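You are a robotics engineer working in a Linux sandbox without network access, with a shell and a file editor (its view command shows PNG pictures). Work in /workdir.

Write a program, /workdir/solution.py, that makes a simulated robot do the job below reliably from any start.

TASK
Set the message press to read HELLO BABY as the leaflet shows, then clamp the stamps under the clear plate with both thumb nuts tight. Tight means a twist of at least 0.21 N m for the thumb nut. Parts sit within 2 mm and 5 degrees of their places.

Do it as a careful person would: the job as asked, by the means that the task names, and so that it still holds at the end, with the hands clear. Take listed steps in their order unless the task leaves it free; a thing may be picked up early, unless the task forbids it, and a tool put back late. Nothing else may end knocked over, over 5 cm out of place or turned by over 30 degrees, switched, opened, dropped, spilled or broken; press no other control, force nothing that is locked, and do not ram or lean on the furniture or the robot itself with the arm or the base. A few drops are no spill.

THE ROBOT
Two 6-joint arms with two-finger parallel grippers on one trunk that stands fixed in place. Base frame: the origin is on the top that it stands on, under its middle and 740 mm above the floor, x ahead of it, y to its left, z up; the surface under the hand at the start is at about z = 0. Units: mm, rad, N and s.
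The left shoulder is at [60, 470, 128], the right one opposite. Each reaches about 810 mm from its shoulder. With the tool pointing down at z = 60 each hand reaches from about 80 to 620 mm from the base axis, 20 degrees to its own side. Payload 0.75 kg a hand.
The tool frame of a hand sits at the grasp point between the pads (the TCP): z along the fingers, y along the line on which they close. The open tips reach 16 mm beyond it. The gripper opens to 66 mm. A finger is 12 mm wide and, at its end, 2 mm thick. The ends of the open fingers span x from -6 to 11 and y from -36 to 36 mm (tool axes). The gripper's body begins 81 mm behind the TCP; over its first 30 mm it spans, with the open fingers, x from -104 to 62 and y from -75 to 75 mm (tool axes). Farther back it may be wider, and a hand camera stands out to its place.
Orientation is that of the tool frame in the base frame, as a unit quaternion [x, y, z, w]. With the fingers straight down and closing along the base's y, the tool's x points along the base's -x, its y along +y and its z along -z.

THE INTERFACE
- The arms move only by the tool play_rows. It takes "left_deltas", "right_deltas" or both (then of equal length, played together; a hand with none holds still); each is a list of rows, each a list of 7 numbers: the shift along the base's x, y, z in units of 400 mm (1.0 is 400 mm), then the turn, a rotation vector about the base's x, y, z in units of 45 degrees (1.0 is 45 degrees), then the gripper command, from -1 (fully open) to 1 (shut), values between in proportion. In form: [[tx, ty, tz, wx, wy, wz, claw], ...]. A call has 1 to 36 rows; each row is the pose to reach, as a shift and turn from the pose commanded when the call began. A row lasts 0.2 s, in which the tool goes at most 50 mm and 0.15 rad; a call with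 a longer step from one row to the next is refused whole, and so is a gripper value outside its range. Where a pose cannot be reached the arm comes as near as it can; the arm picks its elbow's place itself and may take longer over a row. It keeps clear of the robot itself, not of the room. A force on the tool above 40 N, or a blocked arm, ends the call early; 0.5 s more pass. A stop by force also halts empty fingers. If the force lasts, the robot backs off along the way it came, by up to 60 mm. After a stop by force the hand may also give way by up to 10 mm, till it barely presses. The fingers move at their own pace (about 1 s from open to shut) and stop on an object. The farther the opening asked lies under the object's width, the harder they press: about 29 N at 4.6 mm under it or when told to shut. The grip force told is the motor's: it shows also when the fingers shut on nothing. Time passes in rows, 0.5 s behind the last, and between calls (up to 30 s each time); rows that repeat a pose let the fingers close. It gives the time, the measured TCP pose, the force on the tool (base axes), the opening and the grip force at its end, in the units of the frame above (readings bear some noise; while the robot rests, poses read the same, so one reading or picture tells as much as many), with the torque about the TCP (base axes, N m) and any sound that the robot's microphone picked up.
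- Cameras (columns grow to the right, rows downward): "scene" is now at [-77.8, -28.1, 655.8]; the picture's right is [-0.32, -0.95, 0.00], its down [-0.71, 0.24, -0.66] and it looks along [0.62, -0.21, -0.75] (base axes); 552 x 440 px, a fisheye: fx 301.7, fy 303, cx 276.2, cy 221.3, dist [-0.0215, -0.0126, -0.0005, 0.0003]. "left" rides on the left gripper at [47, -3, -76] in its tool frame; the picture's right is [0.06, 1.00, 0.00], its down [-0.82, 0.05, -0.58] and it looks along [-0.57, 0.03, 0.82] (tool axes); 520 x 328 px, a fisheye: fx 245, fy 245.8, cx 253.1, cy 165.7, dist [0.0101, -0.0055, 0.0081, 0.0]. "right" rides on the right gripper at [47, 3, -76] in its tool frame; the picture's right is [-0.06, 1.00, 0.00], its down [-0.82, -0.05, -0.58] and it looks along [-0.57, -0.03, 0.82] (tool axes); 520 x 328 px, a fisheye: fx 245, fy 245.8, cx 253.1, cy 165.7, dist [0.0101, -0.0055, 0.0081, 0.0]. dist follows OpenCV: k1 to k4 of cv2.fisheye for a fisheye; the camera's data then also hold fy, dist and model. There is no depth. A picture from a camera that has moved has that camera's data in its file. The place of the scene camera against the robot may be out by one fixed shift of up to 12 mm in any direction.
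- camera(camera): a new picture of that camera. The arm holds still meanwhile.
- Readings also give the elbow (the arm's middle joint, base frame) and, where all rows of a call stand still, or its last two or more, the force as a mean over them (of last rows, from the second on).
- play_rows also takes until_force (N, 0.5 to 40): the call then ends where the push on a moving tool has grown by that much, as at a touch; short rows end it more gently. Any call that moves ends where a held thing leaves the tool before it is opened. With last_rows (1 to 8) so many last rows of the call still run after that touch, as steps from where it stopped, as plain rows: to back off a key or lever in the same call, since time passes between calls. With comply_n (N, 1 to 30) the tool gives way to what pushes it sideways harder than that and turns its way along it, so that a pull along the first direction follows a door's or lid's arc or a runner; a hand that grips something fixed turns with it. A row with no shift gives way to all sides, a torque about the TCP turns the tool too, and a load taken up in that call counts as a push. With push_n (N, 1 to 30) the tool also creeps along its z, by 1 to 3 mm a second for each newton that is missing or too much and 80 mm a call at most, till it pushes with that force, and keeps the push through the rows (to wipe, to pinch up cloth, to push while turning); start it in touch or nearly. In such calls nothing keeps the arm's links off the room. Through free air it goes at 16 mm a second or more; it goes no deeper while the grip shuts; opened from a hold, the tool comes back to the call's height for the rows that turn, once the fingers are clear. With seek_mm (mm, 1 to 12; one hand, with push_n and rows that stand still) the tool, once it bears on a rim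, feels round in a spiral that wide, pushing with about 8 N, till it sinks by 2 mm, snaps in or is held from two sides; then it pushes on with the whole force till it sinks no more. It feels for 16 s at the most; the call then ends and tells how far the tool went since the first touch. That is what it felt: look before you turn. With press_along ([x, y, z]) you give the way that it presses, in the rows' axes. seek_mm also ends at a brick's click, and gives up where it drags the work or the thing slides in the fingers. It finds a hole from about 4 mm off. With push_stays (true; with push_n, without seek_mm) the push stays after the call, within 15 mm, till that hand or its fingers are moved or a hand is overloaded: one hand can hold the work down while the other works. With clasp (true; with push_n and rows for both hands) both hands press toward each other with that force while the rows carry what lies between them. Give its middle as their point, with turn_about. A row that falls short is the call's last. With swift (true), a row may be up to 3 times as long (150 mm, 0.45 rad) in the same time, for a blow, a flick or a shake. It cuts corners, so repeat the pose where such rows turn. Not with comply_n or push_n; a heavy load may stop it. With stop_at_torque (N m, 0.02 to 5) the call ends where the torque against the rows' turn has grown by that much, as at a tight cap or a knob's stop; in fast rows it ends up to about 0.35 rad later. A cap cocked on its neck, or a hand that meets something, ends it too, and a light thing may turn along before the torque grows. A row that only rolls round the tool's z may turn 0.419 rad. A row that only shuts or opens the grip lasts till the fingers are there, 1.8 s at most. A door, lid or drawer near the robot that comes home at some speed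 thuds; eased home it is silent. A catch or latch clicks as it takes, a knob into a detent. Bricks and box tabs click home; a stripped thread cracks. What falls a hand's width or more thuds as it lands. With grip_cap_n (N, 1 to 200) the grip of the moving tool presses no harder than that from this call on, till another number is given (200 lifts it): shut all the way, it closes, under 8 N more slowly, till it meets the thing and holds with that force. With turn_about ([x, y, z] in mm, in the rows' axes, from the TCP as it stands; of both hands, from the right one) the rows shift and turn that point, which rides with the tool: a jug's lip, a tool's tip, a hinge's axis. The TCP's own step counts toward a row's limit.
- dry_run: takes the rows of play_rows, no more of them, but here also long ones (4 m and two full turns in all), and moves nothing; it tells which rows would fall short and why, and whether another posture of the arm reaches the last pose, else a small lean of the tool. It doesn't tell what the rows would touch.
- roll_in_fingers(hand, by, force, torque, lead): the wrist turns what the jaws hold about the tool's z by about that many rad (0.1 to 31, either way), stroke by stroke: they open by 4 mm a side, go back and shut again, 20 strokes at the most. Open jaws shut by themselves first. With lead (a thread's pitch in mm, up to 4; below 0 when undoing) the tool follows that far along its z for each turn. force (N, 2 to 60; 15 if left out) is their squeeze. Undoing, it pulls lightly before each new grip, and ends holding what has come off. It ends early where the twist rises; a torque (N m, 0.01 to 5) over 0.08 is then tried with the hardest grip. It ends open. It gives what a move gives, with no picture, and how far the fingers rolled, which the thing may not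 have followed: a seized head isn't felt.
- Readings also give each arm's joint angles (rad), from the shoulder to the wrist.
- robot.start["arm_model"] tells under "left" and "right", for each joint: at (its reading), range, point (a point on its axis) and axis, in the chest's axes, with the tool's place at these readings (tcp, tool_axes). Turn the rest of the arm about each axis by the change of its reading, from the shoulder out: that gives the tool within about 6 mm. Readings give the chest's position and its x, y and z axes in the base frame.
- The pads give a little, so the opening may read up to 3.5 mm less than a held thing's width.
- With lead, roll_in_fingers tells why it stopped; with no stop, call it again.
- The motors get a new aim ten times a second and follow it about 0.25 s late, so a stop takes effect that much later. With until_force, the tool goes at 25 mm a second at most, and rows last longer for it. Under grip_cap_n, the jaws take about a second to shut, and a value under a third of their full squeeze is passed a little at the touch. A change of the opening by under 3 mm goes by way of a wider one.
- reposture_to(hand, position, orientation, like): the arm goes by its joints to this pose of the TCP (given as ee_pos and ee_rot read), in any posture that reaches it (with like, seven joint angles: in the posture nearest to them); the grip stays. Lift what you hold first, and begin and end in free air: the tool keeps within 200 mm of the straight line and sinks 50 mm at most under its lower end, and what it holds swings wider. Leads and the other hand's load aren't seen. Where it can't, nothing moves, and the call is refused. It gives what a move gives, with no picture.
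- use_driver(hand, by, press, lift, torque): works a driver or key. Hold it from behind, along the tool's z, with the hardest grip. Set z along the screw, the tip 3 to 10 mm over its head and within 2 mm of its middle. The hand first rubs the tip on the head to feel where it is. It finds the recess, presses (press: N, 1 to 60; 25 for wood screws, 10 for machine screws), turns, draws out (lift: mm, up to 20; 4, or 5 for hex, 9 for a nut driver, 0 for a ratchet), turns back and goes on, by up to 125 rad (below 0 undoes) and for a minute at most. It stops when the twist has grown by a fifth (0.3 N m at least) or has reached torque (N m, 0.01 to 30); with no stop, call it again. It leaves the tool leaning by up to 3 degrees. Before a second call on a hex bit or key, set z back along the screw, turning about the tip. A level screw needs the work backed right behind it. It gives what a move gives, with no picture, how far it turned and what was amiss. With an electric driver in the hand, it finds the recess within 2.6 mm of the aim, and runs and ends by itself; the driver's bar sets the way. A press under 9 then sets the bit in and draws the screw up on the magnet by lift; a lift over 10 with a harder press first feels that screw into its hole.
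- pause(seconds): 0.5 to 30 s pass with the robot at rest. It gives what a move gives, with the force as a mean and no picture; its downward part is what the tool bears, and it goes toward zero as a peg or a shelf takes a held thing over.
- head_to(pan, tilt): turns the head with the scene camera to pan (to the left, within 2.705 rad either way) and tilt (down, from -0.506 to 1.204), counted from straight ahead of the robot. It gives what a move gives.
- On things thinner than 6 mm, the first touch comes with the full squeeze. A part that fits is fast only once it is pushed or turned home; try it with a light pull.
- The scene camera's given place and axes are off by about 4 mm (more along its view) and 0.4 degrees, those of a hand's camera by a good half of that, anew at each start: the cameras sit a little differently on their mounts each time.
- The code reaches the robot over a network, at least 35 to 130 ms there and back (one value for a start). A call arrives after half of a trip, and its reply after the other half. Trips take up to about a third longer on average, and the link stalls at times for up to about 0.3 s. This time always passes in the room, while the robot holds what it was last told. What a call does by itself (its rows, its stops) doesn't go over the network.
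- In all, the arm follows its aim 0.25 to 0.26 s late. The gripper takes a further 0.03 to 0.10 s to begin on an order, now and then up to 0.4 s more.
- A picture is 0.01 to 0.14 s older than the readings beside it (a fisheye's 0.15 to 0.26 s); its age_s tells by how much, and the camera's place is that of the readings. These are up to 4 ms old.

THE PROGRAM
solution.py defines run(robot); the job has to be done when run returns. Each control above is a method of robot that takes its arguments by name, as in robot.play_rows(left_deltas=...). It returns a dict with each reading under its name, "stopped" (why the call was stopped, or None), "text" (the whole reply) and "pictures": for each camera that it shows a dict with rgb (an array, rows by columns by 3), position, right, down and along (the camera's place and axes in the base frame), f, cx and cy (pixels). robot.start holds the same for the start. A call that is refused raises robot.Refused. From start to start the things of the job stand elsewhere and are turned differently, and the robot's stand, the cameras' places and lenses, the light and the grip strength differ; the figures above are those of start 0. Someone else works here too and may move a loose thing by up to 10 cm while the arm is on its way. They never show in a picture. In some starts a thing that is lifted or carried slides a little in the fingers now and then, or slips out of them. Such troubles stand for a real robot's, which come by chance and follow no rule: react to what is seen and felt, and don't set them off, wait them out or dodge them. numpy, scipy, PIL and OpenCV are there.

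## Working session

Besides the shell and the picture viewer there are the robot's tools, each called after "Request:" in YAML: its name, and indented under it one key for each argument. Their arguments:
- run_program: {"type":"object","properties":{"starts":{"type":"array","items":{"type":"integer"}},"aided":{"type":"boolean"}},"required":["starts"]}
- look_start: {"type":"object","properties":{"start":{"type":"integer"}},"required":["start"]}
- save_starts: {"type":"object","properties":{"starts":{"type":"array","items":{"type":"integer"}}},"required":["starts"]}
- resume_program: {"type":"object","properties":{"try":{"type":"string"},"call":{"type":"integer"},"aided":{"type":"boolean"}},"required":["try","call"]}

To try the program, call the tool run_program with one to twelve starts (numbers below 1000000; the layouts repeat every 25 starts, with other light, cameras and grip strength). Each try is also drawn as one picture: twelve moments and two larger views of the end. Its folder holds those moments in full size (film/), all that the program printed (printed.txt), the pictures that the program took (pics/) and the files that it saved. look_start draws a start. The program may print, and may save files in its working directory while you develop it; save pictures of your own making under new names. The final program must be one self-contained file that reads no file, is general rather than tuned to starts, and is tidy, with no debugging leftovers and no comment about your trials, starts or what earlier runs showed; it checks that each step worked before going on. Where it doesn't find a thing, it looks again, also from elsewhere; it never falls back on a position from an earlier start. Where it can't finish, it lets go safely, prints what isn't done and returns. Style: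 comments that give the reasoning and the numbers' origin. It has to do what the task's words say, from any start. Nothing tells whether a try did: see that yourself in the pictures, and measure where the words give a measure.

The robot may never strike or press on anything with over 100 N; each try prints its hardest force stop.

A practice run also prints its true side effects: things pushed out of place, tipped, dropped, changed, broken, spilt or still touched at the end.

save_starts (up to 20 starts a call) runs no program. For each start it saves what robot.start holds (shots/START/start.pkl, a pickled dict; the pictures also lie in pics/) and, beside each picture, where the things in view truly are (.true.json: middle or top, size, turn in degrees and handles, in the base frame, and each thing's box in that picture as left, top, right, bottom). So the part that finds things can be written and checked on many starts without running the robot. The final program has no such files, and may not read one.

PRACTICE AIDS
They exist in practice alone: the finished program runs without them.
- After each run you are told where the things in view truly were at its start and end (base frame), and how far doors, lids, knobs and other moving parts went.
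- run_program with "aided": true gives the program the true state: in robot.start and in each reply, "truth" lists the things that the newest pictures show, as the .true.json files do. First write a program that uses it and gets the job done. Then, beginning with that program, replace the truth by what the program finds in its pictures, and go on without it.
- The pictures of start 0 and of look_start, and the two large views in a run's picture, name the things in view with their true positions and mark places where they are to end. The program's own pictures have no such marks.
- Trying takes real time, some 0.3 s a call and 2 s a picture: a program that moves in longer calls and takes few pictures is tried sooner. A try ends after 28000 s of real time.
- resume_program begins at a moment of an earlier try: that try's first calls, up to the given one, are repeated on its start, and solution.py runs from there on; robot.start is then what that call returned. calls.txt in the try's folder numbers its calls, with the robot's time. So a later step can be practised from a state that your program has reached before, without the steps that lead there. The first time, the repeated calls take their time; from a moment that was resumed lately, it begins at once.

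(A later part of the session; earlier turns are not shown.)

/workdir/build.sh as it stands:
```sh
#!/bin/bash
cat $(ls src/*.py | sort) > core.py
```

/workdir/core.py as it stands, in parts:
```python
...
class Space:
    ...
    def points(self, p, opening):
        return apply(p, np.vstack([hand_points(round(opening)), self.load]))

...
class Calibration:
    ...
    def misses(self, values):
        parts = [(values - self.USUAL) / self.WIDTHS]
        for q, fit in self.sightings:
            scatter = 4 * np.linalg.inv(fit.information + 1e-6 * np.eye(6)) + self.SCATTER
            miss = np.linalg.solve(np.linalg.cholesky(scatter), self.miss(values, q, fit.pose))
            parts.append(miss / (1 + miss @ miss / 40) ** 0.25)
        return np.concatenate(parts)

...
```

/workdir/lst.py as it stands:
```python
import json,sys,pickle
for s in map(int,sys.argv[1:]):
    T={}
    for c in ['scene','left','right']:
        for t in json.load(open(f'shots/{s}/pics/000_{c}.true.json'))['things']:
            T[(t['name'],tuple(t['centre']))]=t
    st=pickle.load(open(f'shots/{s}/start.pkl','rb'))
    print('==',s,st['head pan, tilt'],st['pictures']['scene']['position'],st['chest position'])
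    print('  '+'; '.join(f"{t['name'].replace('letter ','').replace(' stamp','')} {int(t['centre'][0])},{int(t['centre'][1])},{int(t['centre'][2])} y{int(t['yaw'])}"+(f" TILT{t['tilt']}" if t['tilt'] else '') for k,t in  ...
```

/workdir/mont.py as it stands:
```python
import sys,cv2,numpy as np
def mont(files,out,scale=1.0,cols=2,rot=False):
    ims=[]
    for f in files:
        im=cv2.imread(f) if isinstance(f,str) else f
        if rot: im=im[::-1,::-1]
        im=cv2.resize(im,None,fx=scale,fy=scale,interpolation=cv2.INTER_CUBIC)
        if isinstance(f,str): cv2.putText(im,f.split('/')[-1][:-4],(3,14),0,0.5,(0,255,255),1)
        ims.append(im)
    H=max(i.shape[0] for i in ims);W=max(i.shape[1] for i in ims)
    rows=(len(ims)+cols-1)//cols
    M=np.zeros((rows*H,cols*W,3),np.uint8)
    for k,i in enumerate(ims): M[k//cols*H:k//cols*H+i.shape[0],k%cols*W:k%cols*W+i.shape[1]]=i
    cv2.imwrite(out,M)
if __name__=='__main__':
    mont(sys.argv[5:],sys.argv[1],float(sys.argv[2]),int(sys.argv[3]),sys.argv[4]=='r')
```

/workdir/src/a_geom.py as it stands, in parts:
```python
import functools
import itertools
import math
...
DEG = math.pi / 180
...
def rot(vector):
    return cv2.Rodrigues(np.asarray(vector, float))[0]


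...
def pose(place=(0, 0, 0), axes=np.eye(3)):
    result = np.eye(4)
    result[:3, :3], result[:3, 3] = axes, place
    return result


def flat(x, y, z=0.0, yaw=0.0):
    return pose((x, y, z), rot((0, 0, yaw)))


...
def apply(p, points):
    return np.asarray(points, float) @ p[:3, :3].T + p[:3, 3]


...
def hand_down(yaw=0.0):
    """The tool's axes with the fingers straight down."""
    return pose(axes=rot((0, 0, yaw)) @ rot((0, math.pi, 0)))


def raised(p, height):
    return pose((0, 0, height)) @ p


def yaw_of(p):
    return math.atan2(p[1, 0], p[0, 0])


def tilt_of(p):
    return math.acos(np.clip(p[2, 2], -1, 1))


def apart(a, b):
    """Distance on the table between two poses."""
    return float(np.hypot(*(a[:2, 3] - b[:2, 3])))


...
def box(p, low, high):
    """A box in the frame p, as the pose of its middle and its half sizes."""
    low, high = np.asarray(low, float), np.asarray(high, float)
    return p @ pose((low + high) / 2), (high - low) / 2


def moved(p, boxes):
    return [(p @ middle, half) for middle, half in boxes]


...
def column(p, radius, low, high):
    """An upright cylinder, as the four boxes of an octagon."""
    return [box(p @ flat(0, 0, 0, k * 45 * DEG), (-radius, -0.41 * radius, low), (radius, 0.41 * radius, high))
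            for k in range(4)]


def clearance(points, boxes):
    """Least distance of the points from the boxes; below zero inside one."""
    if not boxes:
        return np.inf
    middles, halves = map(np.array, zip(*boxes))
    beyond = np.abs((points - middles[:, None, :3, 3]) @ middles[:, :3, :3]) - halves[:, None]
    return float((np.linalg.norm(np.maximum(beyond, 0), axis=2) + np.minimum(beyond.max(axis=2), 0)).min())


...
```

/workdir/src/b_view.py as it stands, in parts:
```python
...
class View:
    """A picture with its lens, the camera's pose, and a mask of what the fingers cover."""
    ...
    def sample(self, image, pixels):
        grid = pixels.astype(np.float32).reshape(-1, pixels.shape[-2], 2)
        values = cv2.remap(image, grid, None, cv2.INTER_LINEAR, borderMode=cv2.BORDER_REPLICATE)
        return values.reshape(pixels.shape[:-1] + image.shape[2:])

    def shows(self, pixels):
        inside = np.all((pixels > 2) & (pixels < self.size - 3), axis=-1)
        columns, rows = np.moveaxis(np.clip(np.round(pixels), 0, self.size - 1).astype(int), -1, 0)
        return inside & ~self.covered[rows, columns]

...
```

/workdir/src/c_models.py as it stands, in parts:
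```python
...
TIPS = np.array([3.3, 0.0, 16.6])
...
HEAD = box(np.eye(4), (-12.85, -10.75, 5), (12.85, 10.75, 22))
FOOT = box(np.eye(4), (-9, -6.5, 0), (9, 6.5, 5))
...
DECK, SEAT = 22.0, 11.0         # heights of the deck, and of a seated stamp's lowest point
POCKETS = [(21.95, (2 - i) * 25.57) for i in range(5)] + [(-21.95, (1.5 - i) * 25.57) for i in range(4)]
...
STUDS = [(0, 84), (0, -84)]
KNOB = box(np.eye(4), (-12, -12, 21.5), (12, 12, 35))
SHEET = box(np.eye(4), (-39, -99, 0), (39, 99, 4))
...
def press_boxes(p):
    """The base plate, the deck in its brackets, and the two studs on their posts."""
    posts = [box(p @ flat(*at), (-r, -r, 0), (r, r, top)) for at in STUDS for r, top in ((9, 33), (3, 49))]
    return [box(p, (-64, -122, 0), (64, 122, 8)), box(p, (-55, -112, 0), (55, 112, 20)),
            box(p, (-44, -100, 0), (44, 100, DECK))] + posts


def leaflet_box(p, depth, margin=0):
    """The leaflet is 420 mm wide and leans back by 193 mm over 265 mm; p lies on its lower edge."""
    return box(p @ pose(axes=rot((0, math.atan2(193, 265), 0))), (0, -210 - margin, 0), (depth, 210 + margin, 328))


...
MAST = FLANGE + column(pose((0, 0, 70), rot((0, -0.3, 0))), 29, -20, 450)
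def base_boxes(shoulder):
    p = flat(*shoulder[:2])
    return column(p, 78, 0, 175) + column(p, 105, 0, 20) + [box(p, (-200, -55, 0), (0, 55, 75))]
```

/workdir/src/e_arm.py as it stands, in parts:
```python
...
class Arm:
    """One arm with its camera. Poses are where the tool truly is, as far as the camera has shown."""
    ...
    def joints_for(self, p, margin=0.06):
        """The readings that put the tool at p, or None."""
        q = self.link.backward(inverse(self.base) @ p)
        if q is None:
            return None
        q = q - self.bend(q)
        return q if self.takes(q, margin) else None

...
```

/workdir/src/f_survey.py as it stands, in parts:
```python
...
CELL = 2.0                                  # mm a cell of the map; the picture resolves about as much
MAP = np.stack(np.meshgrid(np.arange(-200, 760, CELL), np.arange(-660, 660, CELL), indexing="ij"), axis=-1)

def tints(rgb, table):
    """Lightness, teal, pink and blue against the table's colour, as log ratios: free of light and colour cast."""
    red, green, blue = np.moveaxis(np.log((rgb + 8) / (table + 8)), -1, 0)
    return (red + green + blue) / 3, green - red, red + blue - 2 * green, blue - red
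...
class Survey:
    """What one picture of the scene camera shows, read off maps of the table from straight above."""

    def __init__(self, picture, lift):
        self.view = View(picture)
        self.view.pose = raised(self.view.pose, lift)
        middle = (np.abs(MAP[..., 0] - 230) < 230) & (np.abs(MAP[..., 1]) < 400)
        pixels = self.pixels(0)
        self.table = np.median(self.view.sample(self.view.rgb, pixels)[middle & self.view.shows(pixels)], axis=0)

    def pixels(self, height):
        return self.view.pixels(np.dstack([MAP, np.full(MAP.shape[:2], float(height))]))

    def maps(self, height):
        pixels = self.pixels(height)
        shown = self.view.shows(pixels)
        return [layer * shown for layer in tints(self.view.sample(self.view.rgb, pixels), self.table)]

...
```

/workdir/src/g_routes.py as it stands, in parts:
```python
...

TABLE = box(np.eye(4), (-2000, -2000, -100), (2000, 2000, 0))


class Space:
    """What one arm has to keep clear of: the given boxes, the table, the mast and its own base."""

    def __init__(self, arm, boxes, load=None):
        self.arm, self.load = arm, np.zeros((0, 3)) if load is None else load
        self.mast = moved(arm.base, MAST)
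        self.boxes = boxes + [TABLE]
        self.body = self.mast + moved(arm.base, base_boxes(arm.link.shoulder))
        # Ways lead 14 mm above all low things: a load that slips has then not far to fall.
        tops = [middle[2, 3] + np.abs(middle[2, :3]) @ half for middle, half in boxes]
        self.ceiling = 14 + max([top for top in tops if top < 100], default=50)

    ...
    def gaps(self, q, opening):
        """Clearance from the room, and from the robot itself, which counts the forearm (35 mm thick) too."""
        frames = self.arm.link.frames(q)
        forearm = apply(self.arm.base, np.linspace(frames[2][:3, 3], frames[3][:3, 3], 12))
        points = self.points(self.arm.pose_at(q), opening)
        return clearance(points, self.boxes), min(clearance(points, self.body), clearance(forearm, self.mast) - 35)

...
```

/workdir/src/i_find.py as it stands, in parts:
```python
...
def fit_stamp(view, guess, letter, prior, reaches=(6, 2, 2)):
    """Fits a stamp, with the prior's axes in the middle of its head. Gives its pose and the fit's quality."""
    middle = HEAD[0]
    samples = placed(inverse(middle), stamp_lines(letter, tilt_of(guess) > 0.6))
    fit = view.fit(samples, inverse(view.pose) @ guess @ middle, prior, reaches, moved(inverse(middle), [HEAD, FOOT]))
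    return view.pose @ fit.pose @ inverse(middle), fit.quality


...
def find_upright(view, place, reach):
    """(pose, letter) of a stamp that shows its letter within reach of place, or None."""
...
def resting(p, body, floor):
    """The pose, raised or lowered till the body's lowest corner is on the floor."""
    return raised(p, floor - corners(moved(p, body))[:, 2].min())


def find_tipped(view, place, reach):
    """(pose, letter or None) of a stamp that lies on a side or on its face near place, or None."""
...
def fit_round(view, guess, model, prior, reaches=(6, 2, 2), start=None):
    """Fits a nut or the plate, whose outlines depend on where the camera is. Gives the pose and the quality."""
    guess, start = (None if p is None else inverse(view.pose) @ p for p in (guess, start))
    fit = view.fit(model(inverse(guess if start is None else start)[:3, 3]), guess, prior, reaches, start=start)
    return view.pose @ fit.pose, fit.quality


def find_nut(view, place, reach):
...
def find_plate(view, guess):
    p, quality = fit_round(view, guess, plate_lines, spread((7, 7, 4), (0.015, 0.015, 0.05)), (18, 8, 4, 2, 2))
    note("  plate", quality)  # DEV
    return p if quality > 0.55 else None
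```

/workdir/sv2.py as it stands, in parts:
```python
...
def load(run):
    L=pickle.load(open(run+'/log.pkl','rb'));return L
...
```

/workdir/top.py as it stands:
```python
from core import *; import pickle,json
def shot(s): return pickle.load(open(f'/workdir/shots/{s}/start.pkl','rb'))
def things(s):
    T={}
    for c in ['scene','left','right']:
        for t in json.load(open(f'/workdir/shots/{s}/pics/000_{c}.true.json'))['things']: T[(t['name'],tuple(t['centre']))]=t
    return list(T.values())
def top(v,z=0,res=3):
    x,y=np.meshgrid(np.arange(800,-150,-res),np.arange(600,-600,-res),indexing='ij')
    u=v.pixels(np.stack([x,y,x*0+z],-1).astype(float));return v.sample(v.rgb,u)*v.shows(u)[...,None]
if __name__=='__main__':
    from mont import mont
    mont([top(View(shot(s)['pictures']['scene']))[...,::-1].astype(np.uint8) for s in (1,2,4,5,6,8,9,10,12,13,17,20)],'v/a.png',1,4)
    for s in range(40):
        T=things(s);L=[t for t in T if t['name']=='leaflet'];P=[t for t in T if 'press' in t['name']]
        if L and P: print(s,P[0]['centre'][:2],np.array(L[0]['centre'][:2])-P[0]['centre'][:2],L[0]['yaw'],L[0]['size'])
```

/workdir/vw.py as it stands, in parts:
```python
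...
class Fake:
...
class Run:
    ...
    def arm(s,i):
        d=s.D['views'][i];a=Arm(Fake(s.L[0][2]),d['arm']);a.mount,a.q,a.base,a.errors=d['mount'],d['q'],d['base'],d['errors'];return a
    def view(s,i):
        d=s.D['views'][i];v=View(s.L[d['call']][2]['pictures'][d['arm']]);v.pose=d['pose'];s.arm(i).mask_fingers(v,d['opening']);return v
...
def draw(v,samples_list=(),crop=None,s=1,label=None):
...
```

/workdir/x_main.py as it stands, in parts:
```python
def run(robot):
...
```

```bash
cd /workdir && cp -r src src_ctx4 && rm src/j_job.py && cat > src/j_things.py <<'E'


# ------------------------------------------------------------------ the loose things and their grasps

# The tool's pose in the thing's frame, the width gripped, and what it adds to the cost of setting the thing home.
Grasp = collections.namedtuple("Grasp", "tool width drawback")
PITCHES = (0, 12, -12, 25, -25, 38, -38)


def tips_at(height, yaw, pitch, depth=0.0, aside=0.0):
    """The tool that closes level on a point of a thing's axis, with its tips so far beyond and beside it."""
    return pose((0, 0, height)) @ hand_down(yaw * DEG) @ pose(axes=rot((0, pitch * DEG, 0))) @ pose((aside, 0, depth) - TIPS)


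class Thing:
    """A loose thing. Till a hand's camera has measured it, only its place is known, to about 10 mm.

    body: its boxes. entry: how far above its seat it bears on a rim when it misses. feet: where it would bear.
    steps: the heights above its seat at which it is checked on the way in. turns: its symmetries.
    """

    letter, feet, turns = None, [(0, 0, 0)], (0, 180)

    def __init__(self, p, strength=1.0):
        self.pose, self.strength = p, strength
        self.measured, self.placed, self.looks, self.failed = False, False, 0, collections.Counter()

    def __str__(self):
        return " ".join(filter(None, (type(self).__name__.lower(), self.letter)))

    @property
    def middle(self):
        return self.pose @ self.body[0][0]

    def boxes(self):
        if self.measured:
            return moved(self.pose, self.body)
        return [box(self.pose, (-19, -19, 0), (19, 19, 28))] if self.strength > SURE else []

    def outline(self):
        shares = np.array(list(itertools.product((-1, 0, 1), np.linspace(-1, 1, 5), (-1, 1))))
        return np.vstack([apply(middle, shares * half) for middle, half in self.body])

    def alike(self, p):
        return [p @ flat(0, 0, 0, turn * DEG) for turn in self.turns]

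    def nearest(self, p):
        """Of the poses that look like p, the one nearest to the pose known so far."""
        return max(self.alike(p), key=lambda other: np.sum(other[:3, :3] * self.pose[:3, :3]))


class Stamp(Thing):
    body, entry, steps = [HEAD, FOOT], 5.1, (0.9,)
    # Seated, the upper 11 mm of the head stand above the deck, and the rows leave room only across the long side.
    grasps = [Grasp(tips_at(13.5, yaw, side + pitch, 1 if abs(pitch) > 30 else -1 - abs(pitch) / 30),
                    25.7 if yaw % 180 else 21.5, 0 if yaw % 180 and not side and abs(pitch) < 30 else np.inf)
              for yaw in range(0, 360, 90) for side in range(0, 360, 90) for pitch in PITCHES]

    @property
    def turns(self):
        return (0, 180) if self.letter in (None, "H", "O") else (0,)

    def find(self, view, place, reach):
        p, letter = find_upright(view, place, reach) or find_tipped(view, place, reach) or (None, None)
        if p is None:
            return None
        known, self.letter = self.letter, letter
        p, self.letter = self.nearest(p), letter or known
        return p

    def fit(self, view, guess, prior, reaches):
        return fit_stamp(view, guess, self.letter, prior, reaches)


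class Nut(Thing):
    body, entry, steps, turns = column(np.eye(4), 14, 0, 15), 4.4, (0.2,), range(0, 360, 45)
    # Each pad takes two lobes. The nut lies near the wrist's roll axis, which passes beside the tips' middle.
    grasps = [Grasp(tips_at(10, yaw + 22.5, pitch, 5 - abs(pitch) / 15, 1.5), 26.8, np.inf if pitch else 0)
              for yaw in range(0, 360, 45) for pitch in PITCHES]

    def find(self, view, place, reach):
        p = find_nut(view, place, reach)
        return None if p is None else self.nearest(p)

    def fit(self, view, guess, prior, reaches):
        return fit_round(view, guess, nut_lines, prior, reaches)


class Plate(Thing):
    body, entry, steps, feet = [KNOB, SHEET], 16.0, (12.0, 7.0, 0.5), [(*at, 0) for at in STUDS]
    # Fingers that close along the plate keep it from tipping on one stud, and the camera sees both its ends.
    grasps = [Grasp(tips_at(28, yaw, pitch, 5), 27.4, 1.5 * abs(math.sin(yaw * DEG)))
              for yaw in range(0, 360, 30) for pitch in PITCHES]

    def boxes(self):
        return moved(self.pose, self.body)

    def find(self, view, place, reach):
        return find_plate(view, self.pose)

    def fit(self, view, guess, prior, reaches):
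        return fit_round(view, guess, plate_lines, prior, reaches)
E
cat > src/k_plan.py <<'E'


# ------------------------------------------------------------------ choosing the arm, the grasp and a place to regrasp

HOVER = 27.0        # from this far above a grasp the camera sees the thing between the fingers
RELAY_COST = 3.0    # putting down and regrasping: worse than a lean of 12 degrees, better than one of 25
SPOTS = [flat(x, y) for x in range(60, 481, 20) for y in range(-420, 421, 20)]

# One carry, to the thing's seat (final) or to a place on the table.
Move = collections.namedtuple("Move", "cost arm grasp opening end final")


def lean_cost(tool):
    """The hand's body meets the table at a lean of 57 degrees."""
    lean = math.acos(np.clip(-tool[2, 2], -1, 1)) / DEG
    return 0.5 * (lean / 12) ** 2 if lean < 56 else np.inf


def effort(space, p, grasp):
    """(cost, opening of the fingers) to take or leave a thing at p with this grasp."""
    tool, best = p @ grasp.tool, (np.inf, None)
    q = space.arm.joints_for(tool, 0.1) if lean_cost(tool) < np.inf else None
    above = None if q is None else space.arm.joints_for(raised(tool, HOVER), 0.07)
    if above is None:
        return best
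    cost = lean_cost(tool) + 0.05 * abs(q[5]) + 4 * max(0, 0.6 + space.arm.link.crank - above[2])
    for play, drawback in ((15, 0), (10, 0.6), (7, 2)):
        room, body = space.gaps(q, grasp.width + play)
        if room > 1.5 and body > 5:
            best = min(best, (cost + drawback + max(0, 4.5 - room) + 0.1 * max(0, 30 - body), grasp.width + play))
        if room > 4.5:
            break
    return best


def cheapest(p, options, bound):
    """(cost, option) of the best of the options (cost so far, space, grasp), sorted by cost, at p."""
    best = (bound, None)
    for option in options:
        cost, space, grasp = option[:3]
        if cost + lean_cost(p @ grasp.tool) < best[0]:
            best = min(best, (cost + effort(space, p, grasp)[0], option), key=lambda found: found[0])
    return best


def free_spots(thing, boxes, stance, detour):
    """(cost, pose) of places on the table with room round the thing, the cheapest first."""
    outline = apply(stance, thing.outline())
    inner = np.abs(outline[:, :2]).max(axis=0).min()
    ranked = [(detour(spot) + 0.04 * max(0, 40 - room), spot) for spot in SPOTS
              if (room := clearance(apply(spot, [(0, 0, 5), (0, 0, 25)]), boxes) - inner) > 14]
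    for cost, spot in sorted(ranked, key=lambda item: item[0]):
        for yaw in range(0, 360, 30):
            p = spot @ flat(0, 0, 0, yaw * DEG)
            if clearance(apply(p, outline), boxes) > 12:
                yield cost, p @ stance


def plan(thing, seat, arms, boxes, active):
    """The first move of the cheapest way to bring a thing to its seat, or None."""
    starts, ends, best = [], [], Move(np.inf, *[None] * 5)
    for space, grasp in itertools.product([Space(arm, boxes) for arm in arms], thing.grasps):
        start, opening = effort(space, thing.pose, grasp)
        start += 0.5 * (space.arm is not active) + 4 * thing.failed[space.arm.name, id(grasp)]
        end, goal = min(((grasp.drawback + effort(space, p, grasp)[0], p) for p in thing.alike(seat)
                         if grasp.drawback < np.inf), key=lambda found: found[0], default=(np.inf, None))
        starts += [(start, space, grasp, opening)] * int(start < np.inf)
        ends += [(end, space, grasp)] * int(end < np.inf)
        if start + end < best.cost:
            best = Move(start + end, space.arm, grasp, opening, goal, True)
    if not starts or not ends:
        return None
    starts, ends = (sorted(options, key=lambda option: option[0]) for options in (starts, ends))
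    boxes = boxes + robot_boxes(arms)
    # A stamp on its face is first laid on a side.
    sides = [resting(pose(axes=rot(np.array(tip) * DEG)), thing.body, 0) for tip in ((90, 0, 0), (0, 90, 0))]
    for stance in sides if tilt_of(thing.pose) > 115 * DEG else [np.eye(4)]:
        least = [min(cost + lean_cost(stance @ grasp.tool) for cost, _, grasp, *_ in options) for options in (starts, ends)]
        for cost, p in free_spots(thing, boxes, stance, lambda spot: 0.002 * (apart(spot, thing.pose) + apart(spot, seat))):
            # Where one regrasp does not do, the thing is at least brought nearer.
            cost, onward = cost + RELAY_COST, 40 + 0.05 * apart(p, seat)
            if cost + least[0] + min(least[1], 40) >= best.cost:
                break
            first, option = cheapest(p, starts, best.cost - cost - min(least[1], onward))
            if option is not None:
                total = cost + first + cheapest(p, ends, onward)[0]
                if total < best.cost:
                    best = Move(total, option[1].arm, option[2], option[3], p, False)
    return best if best.cost < np.inf else None
E
python - <<'E'
import re
s=open('/workdir/src/a_geom.py').read()
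s=s.replace("import functools\n","import collections\nimport functools\n",1)
open('/workdir/src/a_geom.py','w').write(s)
s=open('/workdir/src/g_routes.py').read()
s=s.replace('''TABLE = box(np.eye(4), (-2000, -2000, -100), (2000, 2000, 0))

''','''TABLE = box(np.eye(4), (-2000, -2000, -100), (2000, 2000, 0))


def robot_boxes(arms):
    return moved(arms[0].base, MAST) + [b for arm in arms for b in moved(arm.base, base_boxes(arm.link.shoulder))]

''')
s=s.replace("self.body = self.mast + moved(arm.base, base_boxes(arm.link.shoulder))","self.body = robot_boxes([arm])")
open('/workdir/src/g_routes.py','w').write(s)
s=open('/workdir/src/f_survey.py').read()
s=s.replace('''axis=-1)

def tints''','''axis=-1)
SURE = 0.035                                # a patch this pink is most likely a stamp; fainter ones are mostly glare


def tints''')
s=s.replace('''    """What one picture of the scene camera shows, read off maps of the table from straight above."""

    def __init__(self, picture, lift):
        self.view = View(picture)
        self.view.pose = raised(self.view.pose, lift)
        middle = (np.abs(MAP[..., 0] - 230) < 230) & (np.abs(MAP[..., 1]) < 400)
        pixels = self.pixels(0)
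        self.table = np.median(self.view.sample(self.view.rgb, pixels)[middle & self.view.shows(pixels)], axis=0)
''','''    """What one picture shows, read off maps of the table from straight above."""

    def __init__(self, view):
        self.view = view
        middle = (np.abs(MAP[..., 0] - 230) < 300) & (np.abs(MAP[..., 1]) < 450)
        pixels = self.pixels(0)
        self.table = np.median(view.sample(view.rgb, pixels)[middle & view.shows(pixels)], axis=0)
''')
open('/workdir/src/f_survey.py','w').write(s)
E
python - <<'E'
import json
for s in (0,3,8,9,10,17):
    T=json.load(open(f'/workdir/shots/{s}/pics/000_scene.true.json'))['things']
    print([ (t['name'],t['centre'],t['size'],t['yaw']) for t in T if 'letter' not in t['name'] and 'nut' not in t['name']])
E
```

```text
[('clamp plate', [250.0, 292.0, 18.0], [198.0, 78.0, 35.0], -10.0), ('press frame', [295.0, -130.0, 28.0], [200.0, 88.0, 41.0], -90.0)]
[('clamp plate', [451.0, 362.0, 18.0], [198.0, 78.0, 35.0], 121.0), ('press frame', [245.0, 20.0, 28.0], [200.0, 88.0, 41.0], -90.0)]
[('clamp plate', [396.0, 185.0, 18.0], [198.0, 78.0, 35.0], -90.0), ('press frame', [245.0, -80.0, 28.0], [200.0, 88.0, 41.0], -90.0), ('leaflet', [568.0, -149.0, 133.0], [420.0, 193.0, 265.0], -96.0)]
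[('clamp plate', [368.0, 312.0, 18.0], [198.0, 78.0, 35.0], -58.0), ('press frame', [245.0, -30.0, 28.0], [200.0, 88.0, 41.0], -90.0), ('leaflet', [588.0, 26.0, 133.0], [420.0, 193.0, 265.0], -95.0)]
[('clamp plate', [409.0, 35.0, 18.0], [198.0, 78.0, 35.0], -108.0), ('press frame', [245.0, -130.0, 28.0], [200.0, 88.0, 41.0], -90.0)]
[('clamp plate', [367.0, 294.0, 18.0], [198.0, 78.0, 35.0], -90.0), ('press frame', [245.0, 20.0, 28.0], [200.0, 88.0, 41.0], -90.0), ('leaflet', [568.0, -3.0, 133.0], [420.0, 193.0, 265.0], -89.0)]
```

```bash
cd /workdir && ./build.sh && cat > tplan.py <<'E'
from vw import *; from top import shot,things; import time
def layout(s,tip=0):
    T=things(s);P=[t for t in T if 'press' in t['name']][0];press=flat(*P['centre'][:2])
    fixed=press_boxes(press)+[box(press@flat(-10,a*235),(-52,-74,0),(52,74,12)) for a in(1,-1)]
    L=[t for t in T if t['name']=='leaflet']
    lf=flat(*L[0]['centre'][:2],0,(L[0]['yaw']+90)*DEG)@flat(-96,0) if L else press@flat(230,0)
    fixed.append(leaflet_box(lf@flat(-4,0),150,8));out=[]
    for t in T:
        p=flat(*t['centre'][:2],0,(t['yaw']+90)*DEG)
        if 'letter' in t['name']:
            if t['tilt']>60: p=resting(p@flat(0,0,0,tip*math.pi/2)@pose(axes=rot((math.pi/2,0,0) if tip<4 else (0,math.pi/2,0) if tip<8 else (math.pi,0,0)))@pose((0,0,-11)),[HEAD,FOOT],0)
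            else: p=raised(p,t['centre'][2]-11)
            x=Stamp(p);x.letter=t['name'].split()[1].upper()
        elif 'nut' in t['name']: x=Nut(p)
        elif 'plate' in t['name']: x=Plate(p)
        else: continue
        x.measured=True;out.append(x)
    return press,fixed,out
def sim(s,tip=0):
    press,fixed,TH=layout(s,tip);arms=[Arm(Fake(shot(s)),n) for n in('left','right')];active=arms[1];line=[];t0=time.time()
    steps=[(Stamp,l,flat(*at,SEAT)) for l,at in zip('HELLOBABY',POCKETS)]+[(Plate,None,flat(0,0,33))]+[(Nut,None,flat(*at,45.4)) for at in STUDS]
    for kind,l,seat in steps:
        txt=''
        for k in range(4):
            c=[t for t in TH if isinstance(t,kind) and t.letter==l and not t.placed]
            if not c: txt='missing';break
            ms=[(plan(t,press@seat,arms,fixed+[b for o in TH if o is not t for b in o.boxes()],active),t) for t in c];ms=[m for m in ms if m[0]]
            if not ms: txt+='NOPLAN';break
            m,t=min(ms,key=lambda m:m[0].cost);active=m.arm
            lean=lambda p:round(math.degrees(math.acos(np.clip(-(p@m.grasp.tool)[2,2],-1,1))))
            txt+='%s%.1f'%(m.arm.name[0],m.cost)+('/%d'%lean(t.pose) if lean(t.pose) else '')+('n' if m.opening-m.grasp.width<14 else '')+('' if m.final else '>(%d,%d)'%tuple(m.end[:2,3]))
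            t.pose=m.end
            if m.final: t.placed=True;break
        line.append((l or kind.__name__[0].lower())+':'+txt)
    print(s,'%.0fs'%(time.time()-t0),' '.join(line),flush=True)
if __name__=='__main__':
    for a in sys.argv[1:]: sim(*map(int,a.split(',')))
E
(python tplan.py $(seq 0 12) > /tmp/a.txt 2>&1 & python tplan.py $(seq 13 24) > /tmp/b.txt 2>&1; wait); cat /tmp/a.txt /tmp/b.txt
```

```text
0 54s H:r7.0/12>(180,-320)r1.0 E:r1.1 L:r2.3 L:r18.9/38>(420,-200)r1.1 O:r1.1 B:r1.2 A:l4.2/12 B:l4.8>(180,-60)r1.5 Y:r1.2 p:l4.6>(140,80)r0.6 n:r0.0 n:r0.0
1 87s H:r1.1 E:r6.0/12>(180,-320)r1.0 L:r1.0 L:r1.1 O:r1.1 B:r1.1 A:r2.8/12 B:l5.3>(180,60)r1.5 Y:l5.9>(180,-80)r1.6 p:l4.8>(140,-20)r0.6 n:r0.0 n:r0.0
Traceback (most recent call last):
  File "/workdir/tplan.py", line 37, in <module>
    for a in sys.argv[1:]: sim(*map(int,a.split(',')))
                           ~~~^^^^^^^^^^^^^^^^^^^^^^^^
  File "/workdir/tplan.py", line 20, in sim
    press,fixed,TH=layout(s,tip);arms=[Arm(Fake(shot(s)),n) for n in('left','right')];active=arms[1];line=[];t0=time.time()
                   ~~~~~~^^^^^^^
  File "/workdir/tplan.py", line 3, in layout
    T=things(s);P=[t for t in T if 'press' in t['name']][0];press=flat(*P['centre'][:2])
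                  ~~~~~~~~~~~~~~~~~~~~~~~~~~~~~~~~~~~~~~^^^
IndexError: list index out of range
13 18s H:r1.1 E:r1.0 L:r1.1 L:l2.9 O:r1.6 B:r1.2 A:l1.5 B:l1.1 Y:l1.9 p:l0.1 n:l0.0 n:r0.5
14 41s H:r1.1 E:r1.1 L:r1.1 L:r1.1 O:l5.5>(180,-60)r1.6 B:r1.1 A:r1.1 B:l6.4/12>(180,-100)r1.6 Y:r3.3/12 p:l4.5>(140,80)r0.6 n:r0.0 n:r0.0
15 113s H:r1.0 E:r1.1 L:r1.1 L:l5.5>(180,-60)r1.6 O:r1.1 B:r1.1 A:r1.1 B:r3.0/12 Y:r3.0/12 p:l4.7>(140,80)r0.6 n:r0.0 n:l5.6/12>(160,-120)r0.5
16 31s H:r4.4/12 E:l1.9 L:l1.1 L:r1.6 O:l9.4/25 B:l1.3 A:l1.1 B:r1.5 Y:l1.6 p:l0.1 n:r4.2>(320,-20)l0.5 n:r5.2/12>(300,-100)r0.0
17 95s H:r2.0 E:l2.5 L:r1.5 L:l3.5 O:l4.4n B:l1.1 A:r1.6 B:r1.0 Y:r2.3 p:l0.6 n:r4.3>(360,0)l0.5 n:r0.5
18 71s H:r1.9 E:r1.1 L:r1.1 L:l2.3 O:l1.0 B:l1.1 A:l1.3 B:r1.6 Y:l1.6 p:l0.1 n:r4.3>(360,0)l0.5 n:r0.5
19 20s H:r1.0 E:r1.1 L:r1.1 L:l2.9 O:l3.0/12 B:l1.2 A:r1.6 B:r1.1 Y:l10.0/25>(420,-40)r1.6 p:l0.6 n:l0.0 n:r0.5
20 17s H:r2.1 E:r1.1 L:r1.1 L:l3.2/12 O:r2.6 B:l1.9 A:l1.3 B:r3.4/12 Y:l2.5 p:l0.2 n:l0.0 n:r0.5
21 38s H:l1.5 E:l2.8/12 L:l1.1 L:r3.3/12 O:l1.5 B:l1.1 A:l1.1 B:r3.2/12 Y:l1.6 p:l0.1 n:l0.4 n:r0.5
22 20s H:r1.1 E:r1.1 L:r1.0 L:r2.7/12 O:l3.4/12 B:l1.1 A:l6.3/12>(420,40)l1.0 B:l2.3 Y:l2.2 p:l0.2 n:r1.6 n:r0.0
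Traceback (most recent call last):
  File "/workdir/tplan.py", line 37, in <module>
    for a in sys.argv[1:]: sim(*map(int,a.split(',')))
                           ~~~^^^^^^^^^^^^^^^^^^^^^^^^
  File "/workdir/tplan.py", line 20, in sim
    press,fixed,TH=layout(s,tip);arms=[Arm(Fake(shot(s)),n) for n in('left','right')];active=arms[1];line=[];t0=time.time()
                   ~~~~~~^^^^^^^
  File "/workdir/tplan.py", line 3, in layout
    T=things(s);P=[t for t in T if 'press' in t['name']][0];press=flat(*P['centre'][:2])
                  ~~~~~~~~~~~~~~~~~~~~~~~~~~~~~~~~~~~~~~^^^
IndexError: list index out of range
```

```bash
cd /workdir && python - <<'E'
import cProfile,pstats,tplan
cProfile.run('tplan.sim(14)','/tmp/p')
pstats.Stats('/tmp/p').sort_stats('cumtime').print_stats(18)
E
for s in 2 27 23; do python lst.py $s | cut -c1-500; done; ls shots | wc -l
```

```text
14 45s H:r1.1 E:r1.1 L:r1.1 L:r1.1 O:l5.5>(180,-60)r1.6 B:r1.1 A:r1.1 B:l6.4/12>(180,-100)r1.6 Y:r3.3/12 p:l4.5>(140,80)r0.6 n:r0.0 n:r0.0
Tue Dec 22 01:17:55 2026    /tmp/p

         4702776 function calls (4700332 primitive calls) in 45.359 seconds

   Ordered by: cumulative time
   List reduced from 218 to 18 due to restriction <18>

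   ncalls  tottime  percall  cumtime  percall filename:lineno(function)
        1    0.000    0.000   45.359   45.359 {built-in method builtins.exec}
        1    0.000    0.000   45.359   45.359 <string>:1(<module>)
        1    0.003    0.003   45.358   45.358 /workdir/tplan.py:19(sim)
       18    0.112    0.006   45.255    2.514 /workdir/core.py:1375(plan)
    19039    0.297    0.000   35.861    0.002 /workdir/core.py:1335(effort)
     4920    0.163    0.000   27.000    0.005 /workdir/core.py:870(gaps)
    33534   12.305    0.000   26.650    0.001 /workdir/core.py:110(clearance)
     2072    0.473    0.000   21.854    0.011 /workdir/core.py:1352(cheapest)
   114741   12.955    0.000   12.955    0.000 {method 'reduce' of 'numpy.ufunc' objects}
    33554    0.099    0.000    8.494    0.000 {method 'max' of 'numpy.ndarray' objects}
30250/27822    0.077    0.000    8.226    0.000 {built-in method builtins.min}
     4960    0.017    0.000    8.115    0.002 /workdir/core.py:1381(<genexpr>)
    21324    0.219    0.000    7.753    0.000 /workdir/core.py:592(joints_for)
    14059    0.330    0.000    6.836    0.000 /workdir/core.py:578(bend)
     1514    0.152    0.000    6.748    0.004 /workdir/core.py:1362(free_spots)
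    14061    0.496    0.000    6.507    0.000 /workdir/core.py:524(loads)
    23905    1.180    0.000    5.907    0.000 /workdir/core.py:493(frames)


== 2 [0.222, 0.96] [-82.2  17.6 646.8] [-0.1, -0.1, 128.0]
  clamp plate 330,245,18 y90; leaflet 512,-85,133 y-89; a 20,180,11 y8; b 253,43,11 y154; b 294,-115,11 y172; e 368,-304,11 y-128; f 108,157,15 y-90; h -77,-162,11 y-31; l 254,319,11 y106; l 259,-58,11 y119; o 270,110,11 y128; r 162,-217,15 y-90; v 108,-265,15 y-90; y 327,42,11 y-104; thumb nut -15,-135,8 y33; thumb nut 323,-40,8 y26
== 27 [-0.246, 1.082] [-91.6 -17.2 637.6] [0.0, 0.2, 128.0]
  clamp plate 330,245,18 y90; leaflet 512,-85,133 y-89; a 20,180,11 y8; b 253,43,11 y154; b 294,-115,11 y172; e 368,-304,11 y-128; f 108,157,15 y-90; h -77,-162,11 y-31; l 254,319,11 y106; l 259,-58,11 y119; o 270,110,11 y128; r 162,-217,15 y-90; v 108,-265,15 y-90; y 327,42,11 y-104; thumb nut -15,-135,8 y33; thumb nut 323,-40,8 y26
== 23 [0.29, 0.977] [-84.8  22.4 645.3] [0.1, -0.2, 127.9]
  clamp plate 436,117,18 y-69; a 455,-60,11 y46; b 328,334,11 y16; b 399,-216,11 y-119; e 414,-281,11 y-173; f 258,157,15 y-90; h 55,-196,11 y94; l 119,215,11 y10; l 168,-15,11 y-45; o 94,48,11 y-133; r 312,-217,15 y-90; v 258,-265,15 y-90; y 431,320,11 y143; thumb nut 112,-310,8 y-67; thumb nut 469,-122,8 y-124
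40
```

```bash
cd /workdir && python - <<'E'
s=open('src/a_geom.py').read()
s=s.replace('''    beyond = np.abs((points - middles[:, None, :3, 3]) @ middles[:, :3, :3]) - halves[:, None]
    return float((np.linalg.norm(np.maximum(beyond, 0), axis=2) + np.minimum(beyond.max(axis=2), 0)).min())
''','''    beyond = np.abs(middles[:, :3, :3].swapaxes(1, 2) @ (np.ascontiguousarray(points.T) - middles[:, :3, 3:]))
    beyond -= halves[..., None]
    deepest = beyond.max(axis=1).min()
    return float(deepest if deepest < 0 else np.sqrt((np.maximum(beyond, 0) ** 2).sum(axis=1).min()))
''')
open('src/a_geom.py','w').write(s)
s=open('src/k_plan.py').read()
s=s.replace('''            if cost + least[0] + min(least[1], 40) >= best.cost:
                break
            first, option = cheapest(p, starts, best.cost - cost - min(least[1], onward))
            if option is not None:
                total = cost + first + cheapest(p, ends, onward)[0]
                if total < best.cost:
                    best = Move(total, option[1].arm, option[2], option[3], p, False)
''','''            if cost + least[0] + min(least[1], 40) > best.cost - 0.3:
                break
            cost += cheapest(p, ends, min(onward, best.cost - cost - least[0]))[0]
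            first, option = cheapest(p, starts, best.cost - cost - 0.01)
            if option is not None:
                best = Move(cost + first, option[1].arm, option[2], option[3], p, False)
''')
open('src/k_plan.py','w').write(s)
s=open('tplan.py').read()
s=s.replace("P=[t for t in T if 'press' in t['name']][0];press=flat(*P['centre'][:2])","P=[t['centre'][:2] for t in T if 'press' in t['name']]+[np.array(t['centre'][:2])-(-37,187) for t in T if ' f ' in t['name']];press=flat(*P[0])")
open('tplan.py','w').write(s)
E
./build.sh; (python tplan.py $(seq 0 12) > /tmp/a.txt 2>&1 & python tplan.py 23 24 14 15 17 3,1 3,2 3,3 3,4 3,6 3,8 > /tmp/b.txt 2>&1; wait); cat /tmp/a.txt /tmp/b.txt
```

```text
0 16s H:r7.1/12>(180,-340)r1.2 E:r1.1 L:r2.3 L:r18.9/38>(420,-200)r1.1 O:r1.1 B:r1.2 A:l4.2/12 B:l4.9>(180,-80)r1.5 Y:r1.2 p:l4.7>(140,80)r0.6 n:r0.0 n:r0.0
1 19s H:r1.1 E:r6.1/12>(180,-320)r1.1 L:r1.0 L:r1.1 O:r1.1 B:r1.1 A:r2.8/12 B:l5.4>(180,80)r1.6 Y:l5.9>(180,-80)r1.5 p:l4.8>(140,-20)r0.6 n:r0.0 n:r0.0
2 11s H:r1.0 E:r1.0 L:r1.1 L:l1.6 O:l1.2 B:l1.1 A:l1.1 B:r1.6 Y:l1.5 p:l0.1 n:l0.4 n:r0.6
3 21s H:r2.0 E:l1.6 L:l1.0 L:r1.5 O:l1.5 B:l1.1 A:l2.7 B:r1.6 Y:NOPLAN p:l0.6 n:r4.3>(120,-80)l0.5 n:r0.5
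4 13s H:r1.0 E:r2.9n L:r1.1 L:l5.6>(180,80)r1.6 O:r1.0 B:r1.0 A:l4.4/12 B:r1.6 Y:r2.1 p:l4.6>(140,-40)r0.6 n:r0.0 n:r0.9
5 18s H:r1.2 E:r1.1 L:l1.6 L:r2.1 O:l8.0/12>(80,260)l1.0 B:l1.1 A:r1.6 B:r1.1 Y:l1.6 p:l0.1 n:r4.2>(320,-20)l0.5 n:l6.0/12>(80,-120)r0.5
6 15s H:r1.1 E:r1.1 L:r1.1 L:r2.8 O:r1.1 B:r1.1 A:r1.1 B:l5.6>(180,80)r1.6 Y:l5.5>(180,60)r1.5 p:l6.1/12>(140,-60)r0.6 n:r0.0 n:r0.0
7 16s H:r1.1 E:r1.2 L:r1.1 L:l5.6>(180,-40)r1.5 O:r1.1 B:r2.9/12 A:r1.1 B:r3.2 Y:r1.1 p:l4.8>(140,-20)r0.6 n:r0.0 n:r0.5
8 12s H:r3.0 E:r1.0 L:r1.2 L:r2.9 O:l5.5>(100,60)r1.6 B:r1.1 A:l1.7 B:l2.7/12 Y:l19.2/38>(360,-20)r1.6 p:l2.2/12 n:r0.5 n:r0.0
9 11s H:r1.1 E:l1.6 L:r1.6 L:r1.1 O:l5.1/12 B:l1.1 A:l2.3n B:r1.6 Y:l19.7/38>(360,40)l1.2 p:l0.1 n:r0.6 n:r0.1
10 122s H:r1.1 E:r1.1 L:r1.1 L:NOPLAN O:r1.1 B:r1.1 A:r1.0 B:l5.3>(120,80)r1.5 Y:l5.8>(120,-20)r1.7 p:r2.7/12 n:r0.0 n:r4.7/12>(380,-300)r0.0
11 34s H:r1.2 E:r1.0 L:r3.6/12 L:l3.6 O:l4.8>(360,140)l1.1 B:l1.0 A:l1.0 B:r1.6 Y:l4.7/12 p:l0.1 n:r4.3>(320,-20)l0.5 n:r0.5
12 22s H:r1.1 E:r1.1 L:r1.7n L:l5.6>(180,-80)r1.5 O:r2.8/12 B:r1.1 A:r1.1 B:l5.4>(180,40)r1.5 Y:r1.4 p:l4.8>(140,0)r0.6 n:r0.0 n:r0.7
23 10s H:r1.0 E:r1.0 L:r1.1 L:l2.9 O:r2.8 B:r1.0 A:r1.5 B:l1.6 Y:l1.9 p:l0.1 n:r1.6 n:r0.8
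24 35s H:l2.2 E:r4.4/12 L:r2.8/12 L:NOPLAN O:l1.6 B:l2.4 A:l1.1 B:r2.1 Y:l1.6 p:l0.1 n:r4.6>(180,-80)l0.5 n:r0.5
14 17s H:r1.1 E:r1.1 L:r1.1 L:r1.1 O:l5.6>(180,-60)r1.6 B:r1.1 A:r1.1 B:l6.5/12>(180,-100)r1.6 Y:r3.3/12 p:l4.6>(140,80)r0.6 n:r0.0 n:r0.0
15 36s H:r1.0 E:r1.1 L:r1.1 L:l5.6>(180,-60)r1.5 O:r1.1 B:r1.1 A:r1.1 B:r3.0/12 Y:r3.0/12 p:l4.7>(140,20)r0.6 n:r0.0 n:l5.7/12>(420,-20)r1.0
17 26s H:r2.0 E:l2.5 L:r1.5 L:l3.5 O:l4.4n B:l1.1 A:r1.6 B:r1.0 Y:r2.3 p:l0.6 n:r4.6>(380,0)l0.7 n:r0.5
/workdir/core.py:1402: RuntimeWarning: invalid value encountered in scalar subtract
  cost += cheapest(p, ends, min(onward, best.cost - cost - least[0]))[0]
3 69s H:r2.0 E:l1.6 L:l1.0 L:r1.5 O:l1.5 B:l1.1 A:l2.7 B:r1.6 Y:NOPLAN p:l0.6 n:r4.3>(120,-80)l0.5 n:r0.5
3 24s H:r2.0 E:l1.6 L:l1.0 L:r1.5 O:l1.5 B:l1.1 A:l2.7 B:r1.6 Y:NOPLAN p:l0.6 n:r4.3>(120,-80)l0.5 n:r0.5
3 115s H:r2.0 E:l1.6 L:l1.0 L:r1.5 O:l1.5 B:l1.1 A:l2.7 B:r1.6 Y:NOPLAN p:l0.6 n:r4.3>(120,-80)l0.5 n:r0.5
3 21s H:r2.0 E:l1.6 L:l1.0 L:r1.5 O:l1.5 B:l1.1 A:l2.7 B:r1.6 Y:l24.4/38n>(120,60)l1.1 p:l0.1 n:r4.3>(120,-80)l0.5 n:r0.5
3 103s H:r2.0 E:l1.6 L:l1.0 L:r1.5 O:l1.5 B:l1.1 A:l2.7 B:r1.6 Y:NOPLAN p:l0.6 n:r4.3>(120,-80)l0.5 n:r0.5
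3 68s H:r2.0 E:l1.6 L:l1.0 L:r1.5 O:l1.5 B:l1.1 A:l2.7 B:r1.6 Y:NOPLAN p:l0.6 n:r4.3>(120,-80)l0.5 n:r0.5
```

```bash
cd /workdir && python lst.py 24 | cut -c1-600; cat an21.py | head -40; ls runs/006_start3 runs/009_start3 runs/012_start10; python - <<'E'
from vw import *
R=Run('012_start10')
for i,k,p in R.D['tags']: print(i,k,p[:2,3])
print([(np.round(m[:3,3]),np.round(h),round(yaw_of(m)/DEG)) for m,h in R.D['fixed'][-3:]],R.press[:2,3])
E
```

```text
== 24 [0.417, 0.934] [-85.5  33.  648.8] [0.1, 0.1, 128.0]
  clamp plate 419,245,18 y-78; a 76,294,11 y109; b 79,-62,11 y137; b 406,-20,11 y70; e 467,-134,11 y60; f 258,257,15 y-90; h 445,40,11 y-87; l 201,-254,11 y147; l 568,284,11 y-179; o 128,140,11 y165; r 312,-117,15 y-90; v 258,-165,15 y-90; y 177,177,11 y96; press frame 295,70,28 y-90; thumb nut 261,-343,8 y-72; thumb nut 450,-256,8 y-153
from vw import *; import time
from top import things
buf=[];core.note=lambda *a:buf.append(' '.join(str(round(x,2) if isinstance(x,float) else x) for x in a))
E=[]
for d in sys.argv[1:]:
    R=Run(d);T=R.truth()+things(int(d.split('start')[1])%25);tp=np.array([t for t in T if 'letter r' in t['name']][0]['centre'][:2])-(17,-187)
    for i,k,p in R.D['tags']:
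        if p[0,3]>700: continue
        v=R.view(i);buf.clear();t0=time.time();letter=None;c=p[:2,3]-R.press[:2,3]+tp
        t=min(T,key=lambda t:np.hypot(*(t['centre'][:2]-c)))
        if k=='stamp':
            r=find_upright(v,p[:3,3],16) or find_tipped(v,p[:3,3],16)
            if r: P,letter=r;C=apply(P,(0,0,11))
            else: P=None
        elif k=='nut': P=find_nut(v,p[:3,3],20);C=None if P is None else apply(P,(0,0,7.5))
        else: P=find_plate(v,p);C=None if P is None else apply(P,(0,0,17.5))
        if P is None: print(d,i,'MISS',t['name'],buf);continue
        e=C-np.r_[R.press[:2,3]-tp,0]-t['centre'];dy=wrap(yaw_of(P)-(t['yaw']+90)*DEG)/DEG
        if letter in('H','O') or k=='plate': dy=(dy+90)%180-90
        if k=='nut': dy=(dy+22.5)%45-22.5
        ok=k!='stamp' or (letter or '?').lower()==t['name'][7] and abs(dy)<4 and abs(tilt_of(P)/DEG-t['tilt'])<4
        E.append(np.r_[e,dy*ok])
        if not ok or k!='stamp' or t['tilt'] or float(buf[-1].split()[3])<.85 or float(buf[-1].split()[4])<.7: print(d[9:],i,'ok' if ok else 'BAD',t['name'],t['tilt'],t['yaw'],e,round(dy,1),round(tilt_of(P)/DEG),'%.1fs'%(time.time()-t0),buf)
E=np.array(E);print(E.mean(0),E.std(0),np.abs(E).max(0))
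runs/006_start3:
calls.txt
film
film.png
log.pkl
pics
printed.txt
solution.py

runs/009_start3:
calls.txt
film
film.png
log.pkl
pics
printed.txt
solution.py

runs/012_start10:
calls.txt
film
film.png
log.pkl
notes.txt
pics
printed.txt
solution.py
views.pkl
5 stamp [168.  16.]
6 stamp [202.  58.]
7 stamp [106. 182.]
8 stamp [272. 256.]
9 plate [396.  36.]
15 stamp [ 334. -186.]
16 stamp [ 412. -258.]
17 stamp [ 330. -306.]
18 stamp [ 256. -318.]
19 stamp [ 202. -368.]
20 nut [ 102. -280.]
21 stamp [114. -82.]
22 stamp [ 336. -382.]
23 stamp [ 416. -470.]
24 nut [ 462. -354.]
[(array([659., -60.,  88.]), array([ 75., 218., 164.]), -2), (array([ 224., -362.,    6.]), array([54., 76.,  6.]), 0), (array([223., 105.,   6.]), array([73., 53.,  6.]), 90)] [ 234.37 -128.59]
```

```bash
cd /workdir && python vw.py 012_start10 1.5 2 5 6 && cp v/a.png v/b.png && python - <<'E'
from vw import *; from top import shot
v=View(shot(3)['pictures']['scene']);v2=View(shot(28)['pictures']['scene'])
ims=[draw(x,crop=(x.pixels(np.array([244,166,11.])),45),s=8) for x in (v,v2)]
mont(ims,'v/a.png',1,2)
R=Run('012_start10');core.note=print
p,l=find_tipped(R.view(5),np.array([168,16,0.]),16);print(p,l)
E
```

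```text
  tipped [(0.7, None, [-0.7, 0.7, -0.0]), (0.69, None, [-0.7, 0.7, -0.0]), (0.69, None, [-0.7, 0.7, -0.0]), (0.57, None, [-0.7, 0.7, -0.0])]
[[ -0.72  -0.01  -0.69 179.11]
 [ -0.69  -0.01   0.72   7.45]
 [ -0.01   1.    -0.01   9.14]
 [  0.     0.     0.     1.  ]] None
```

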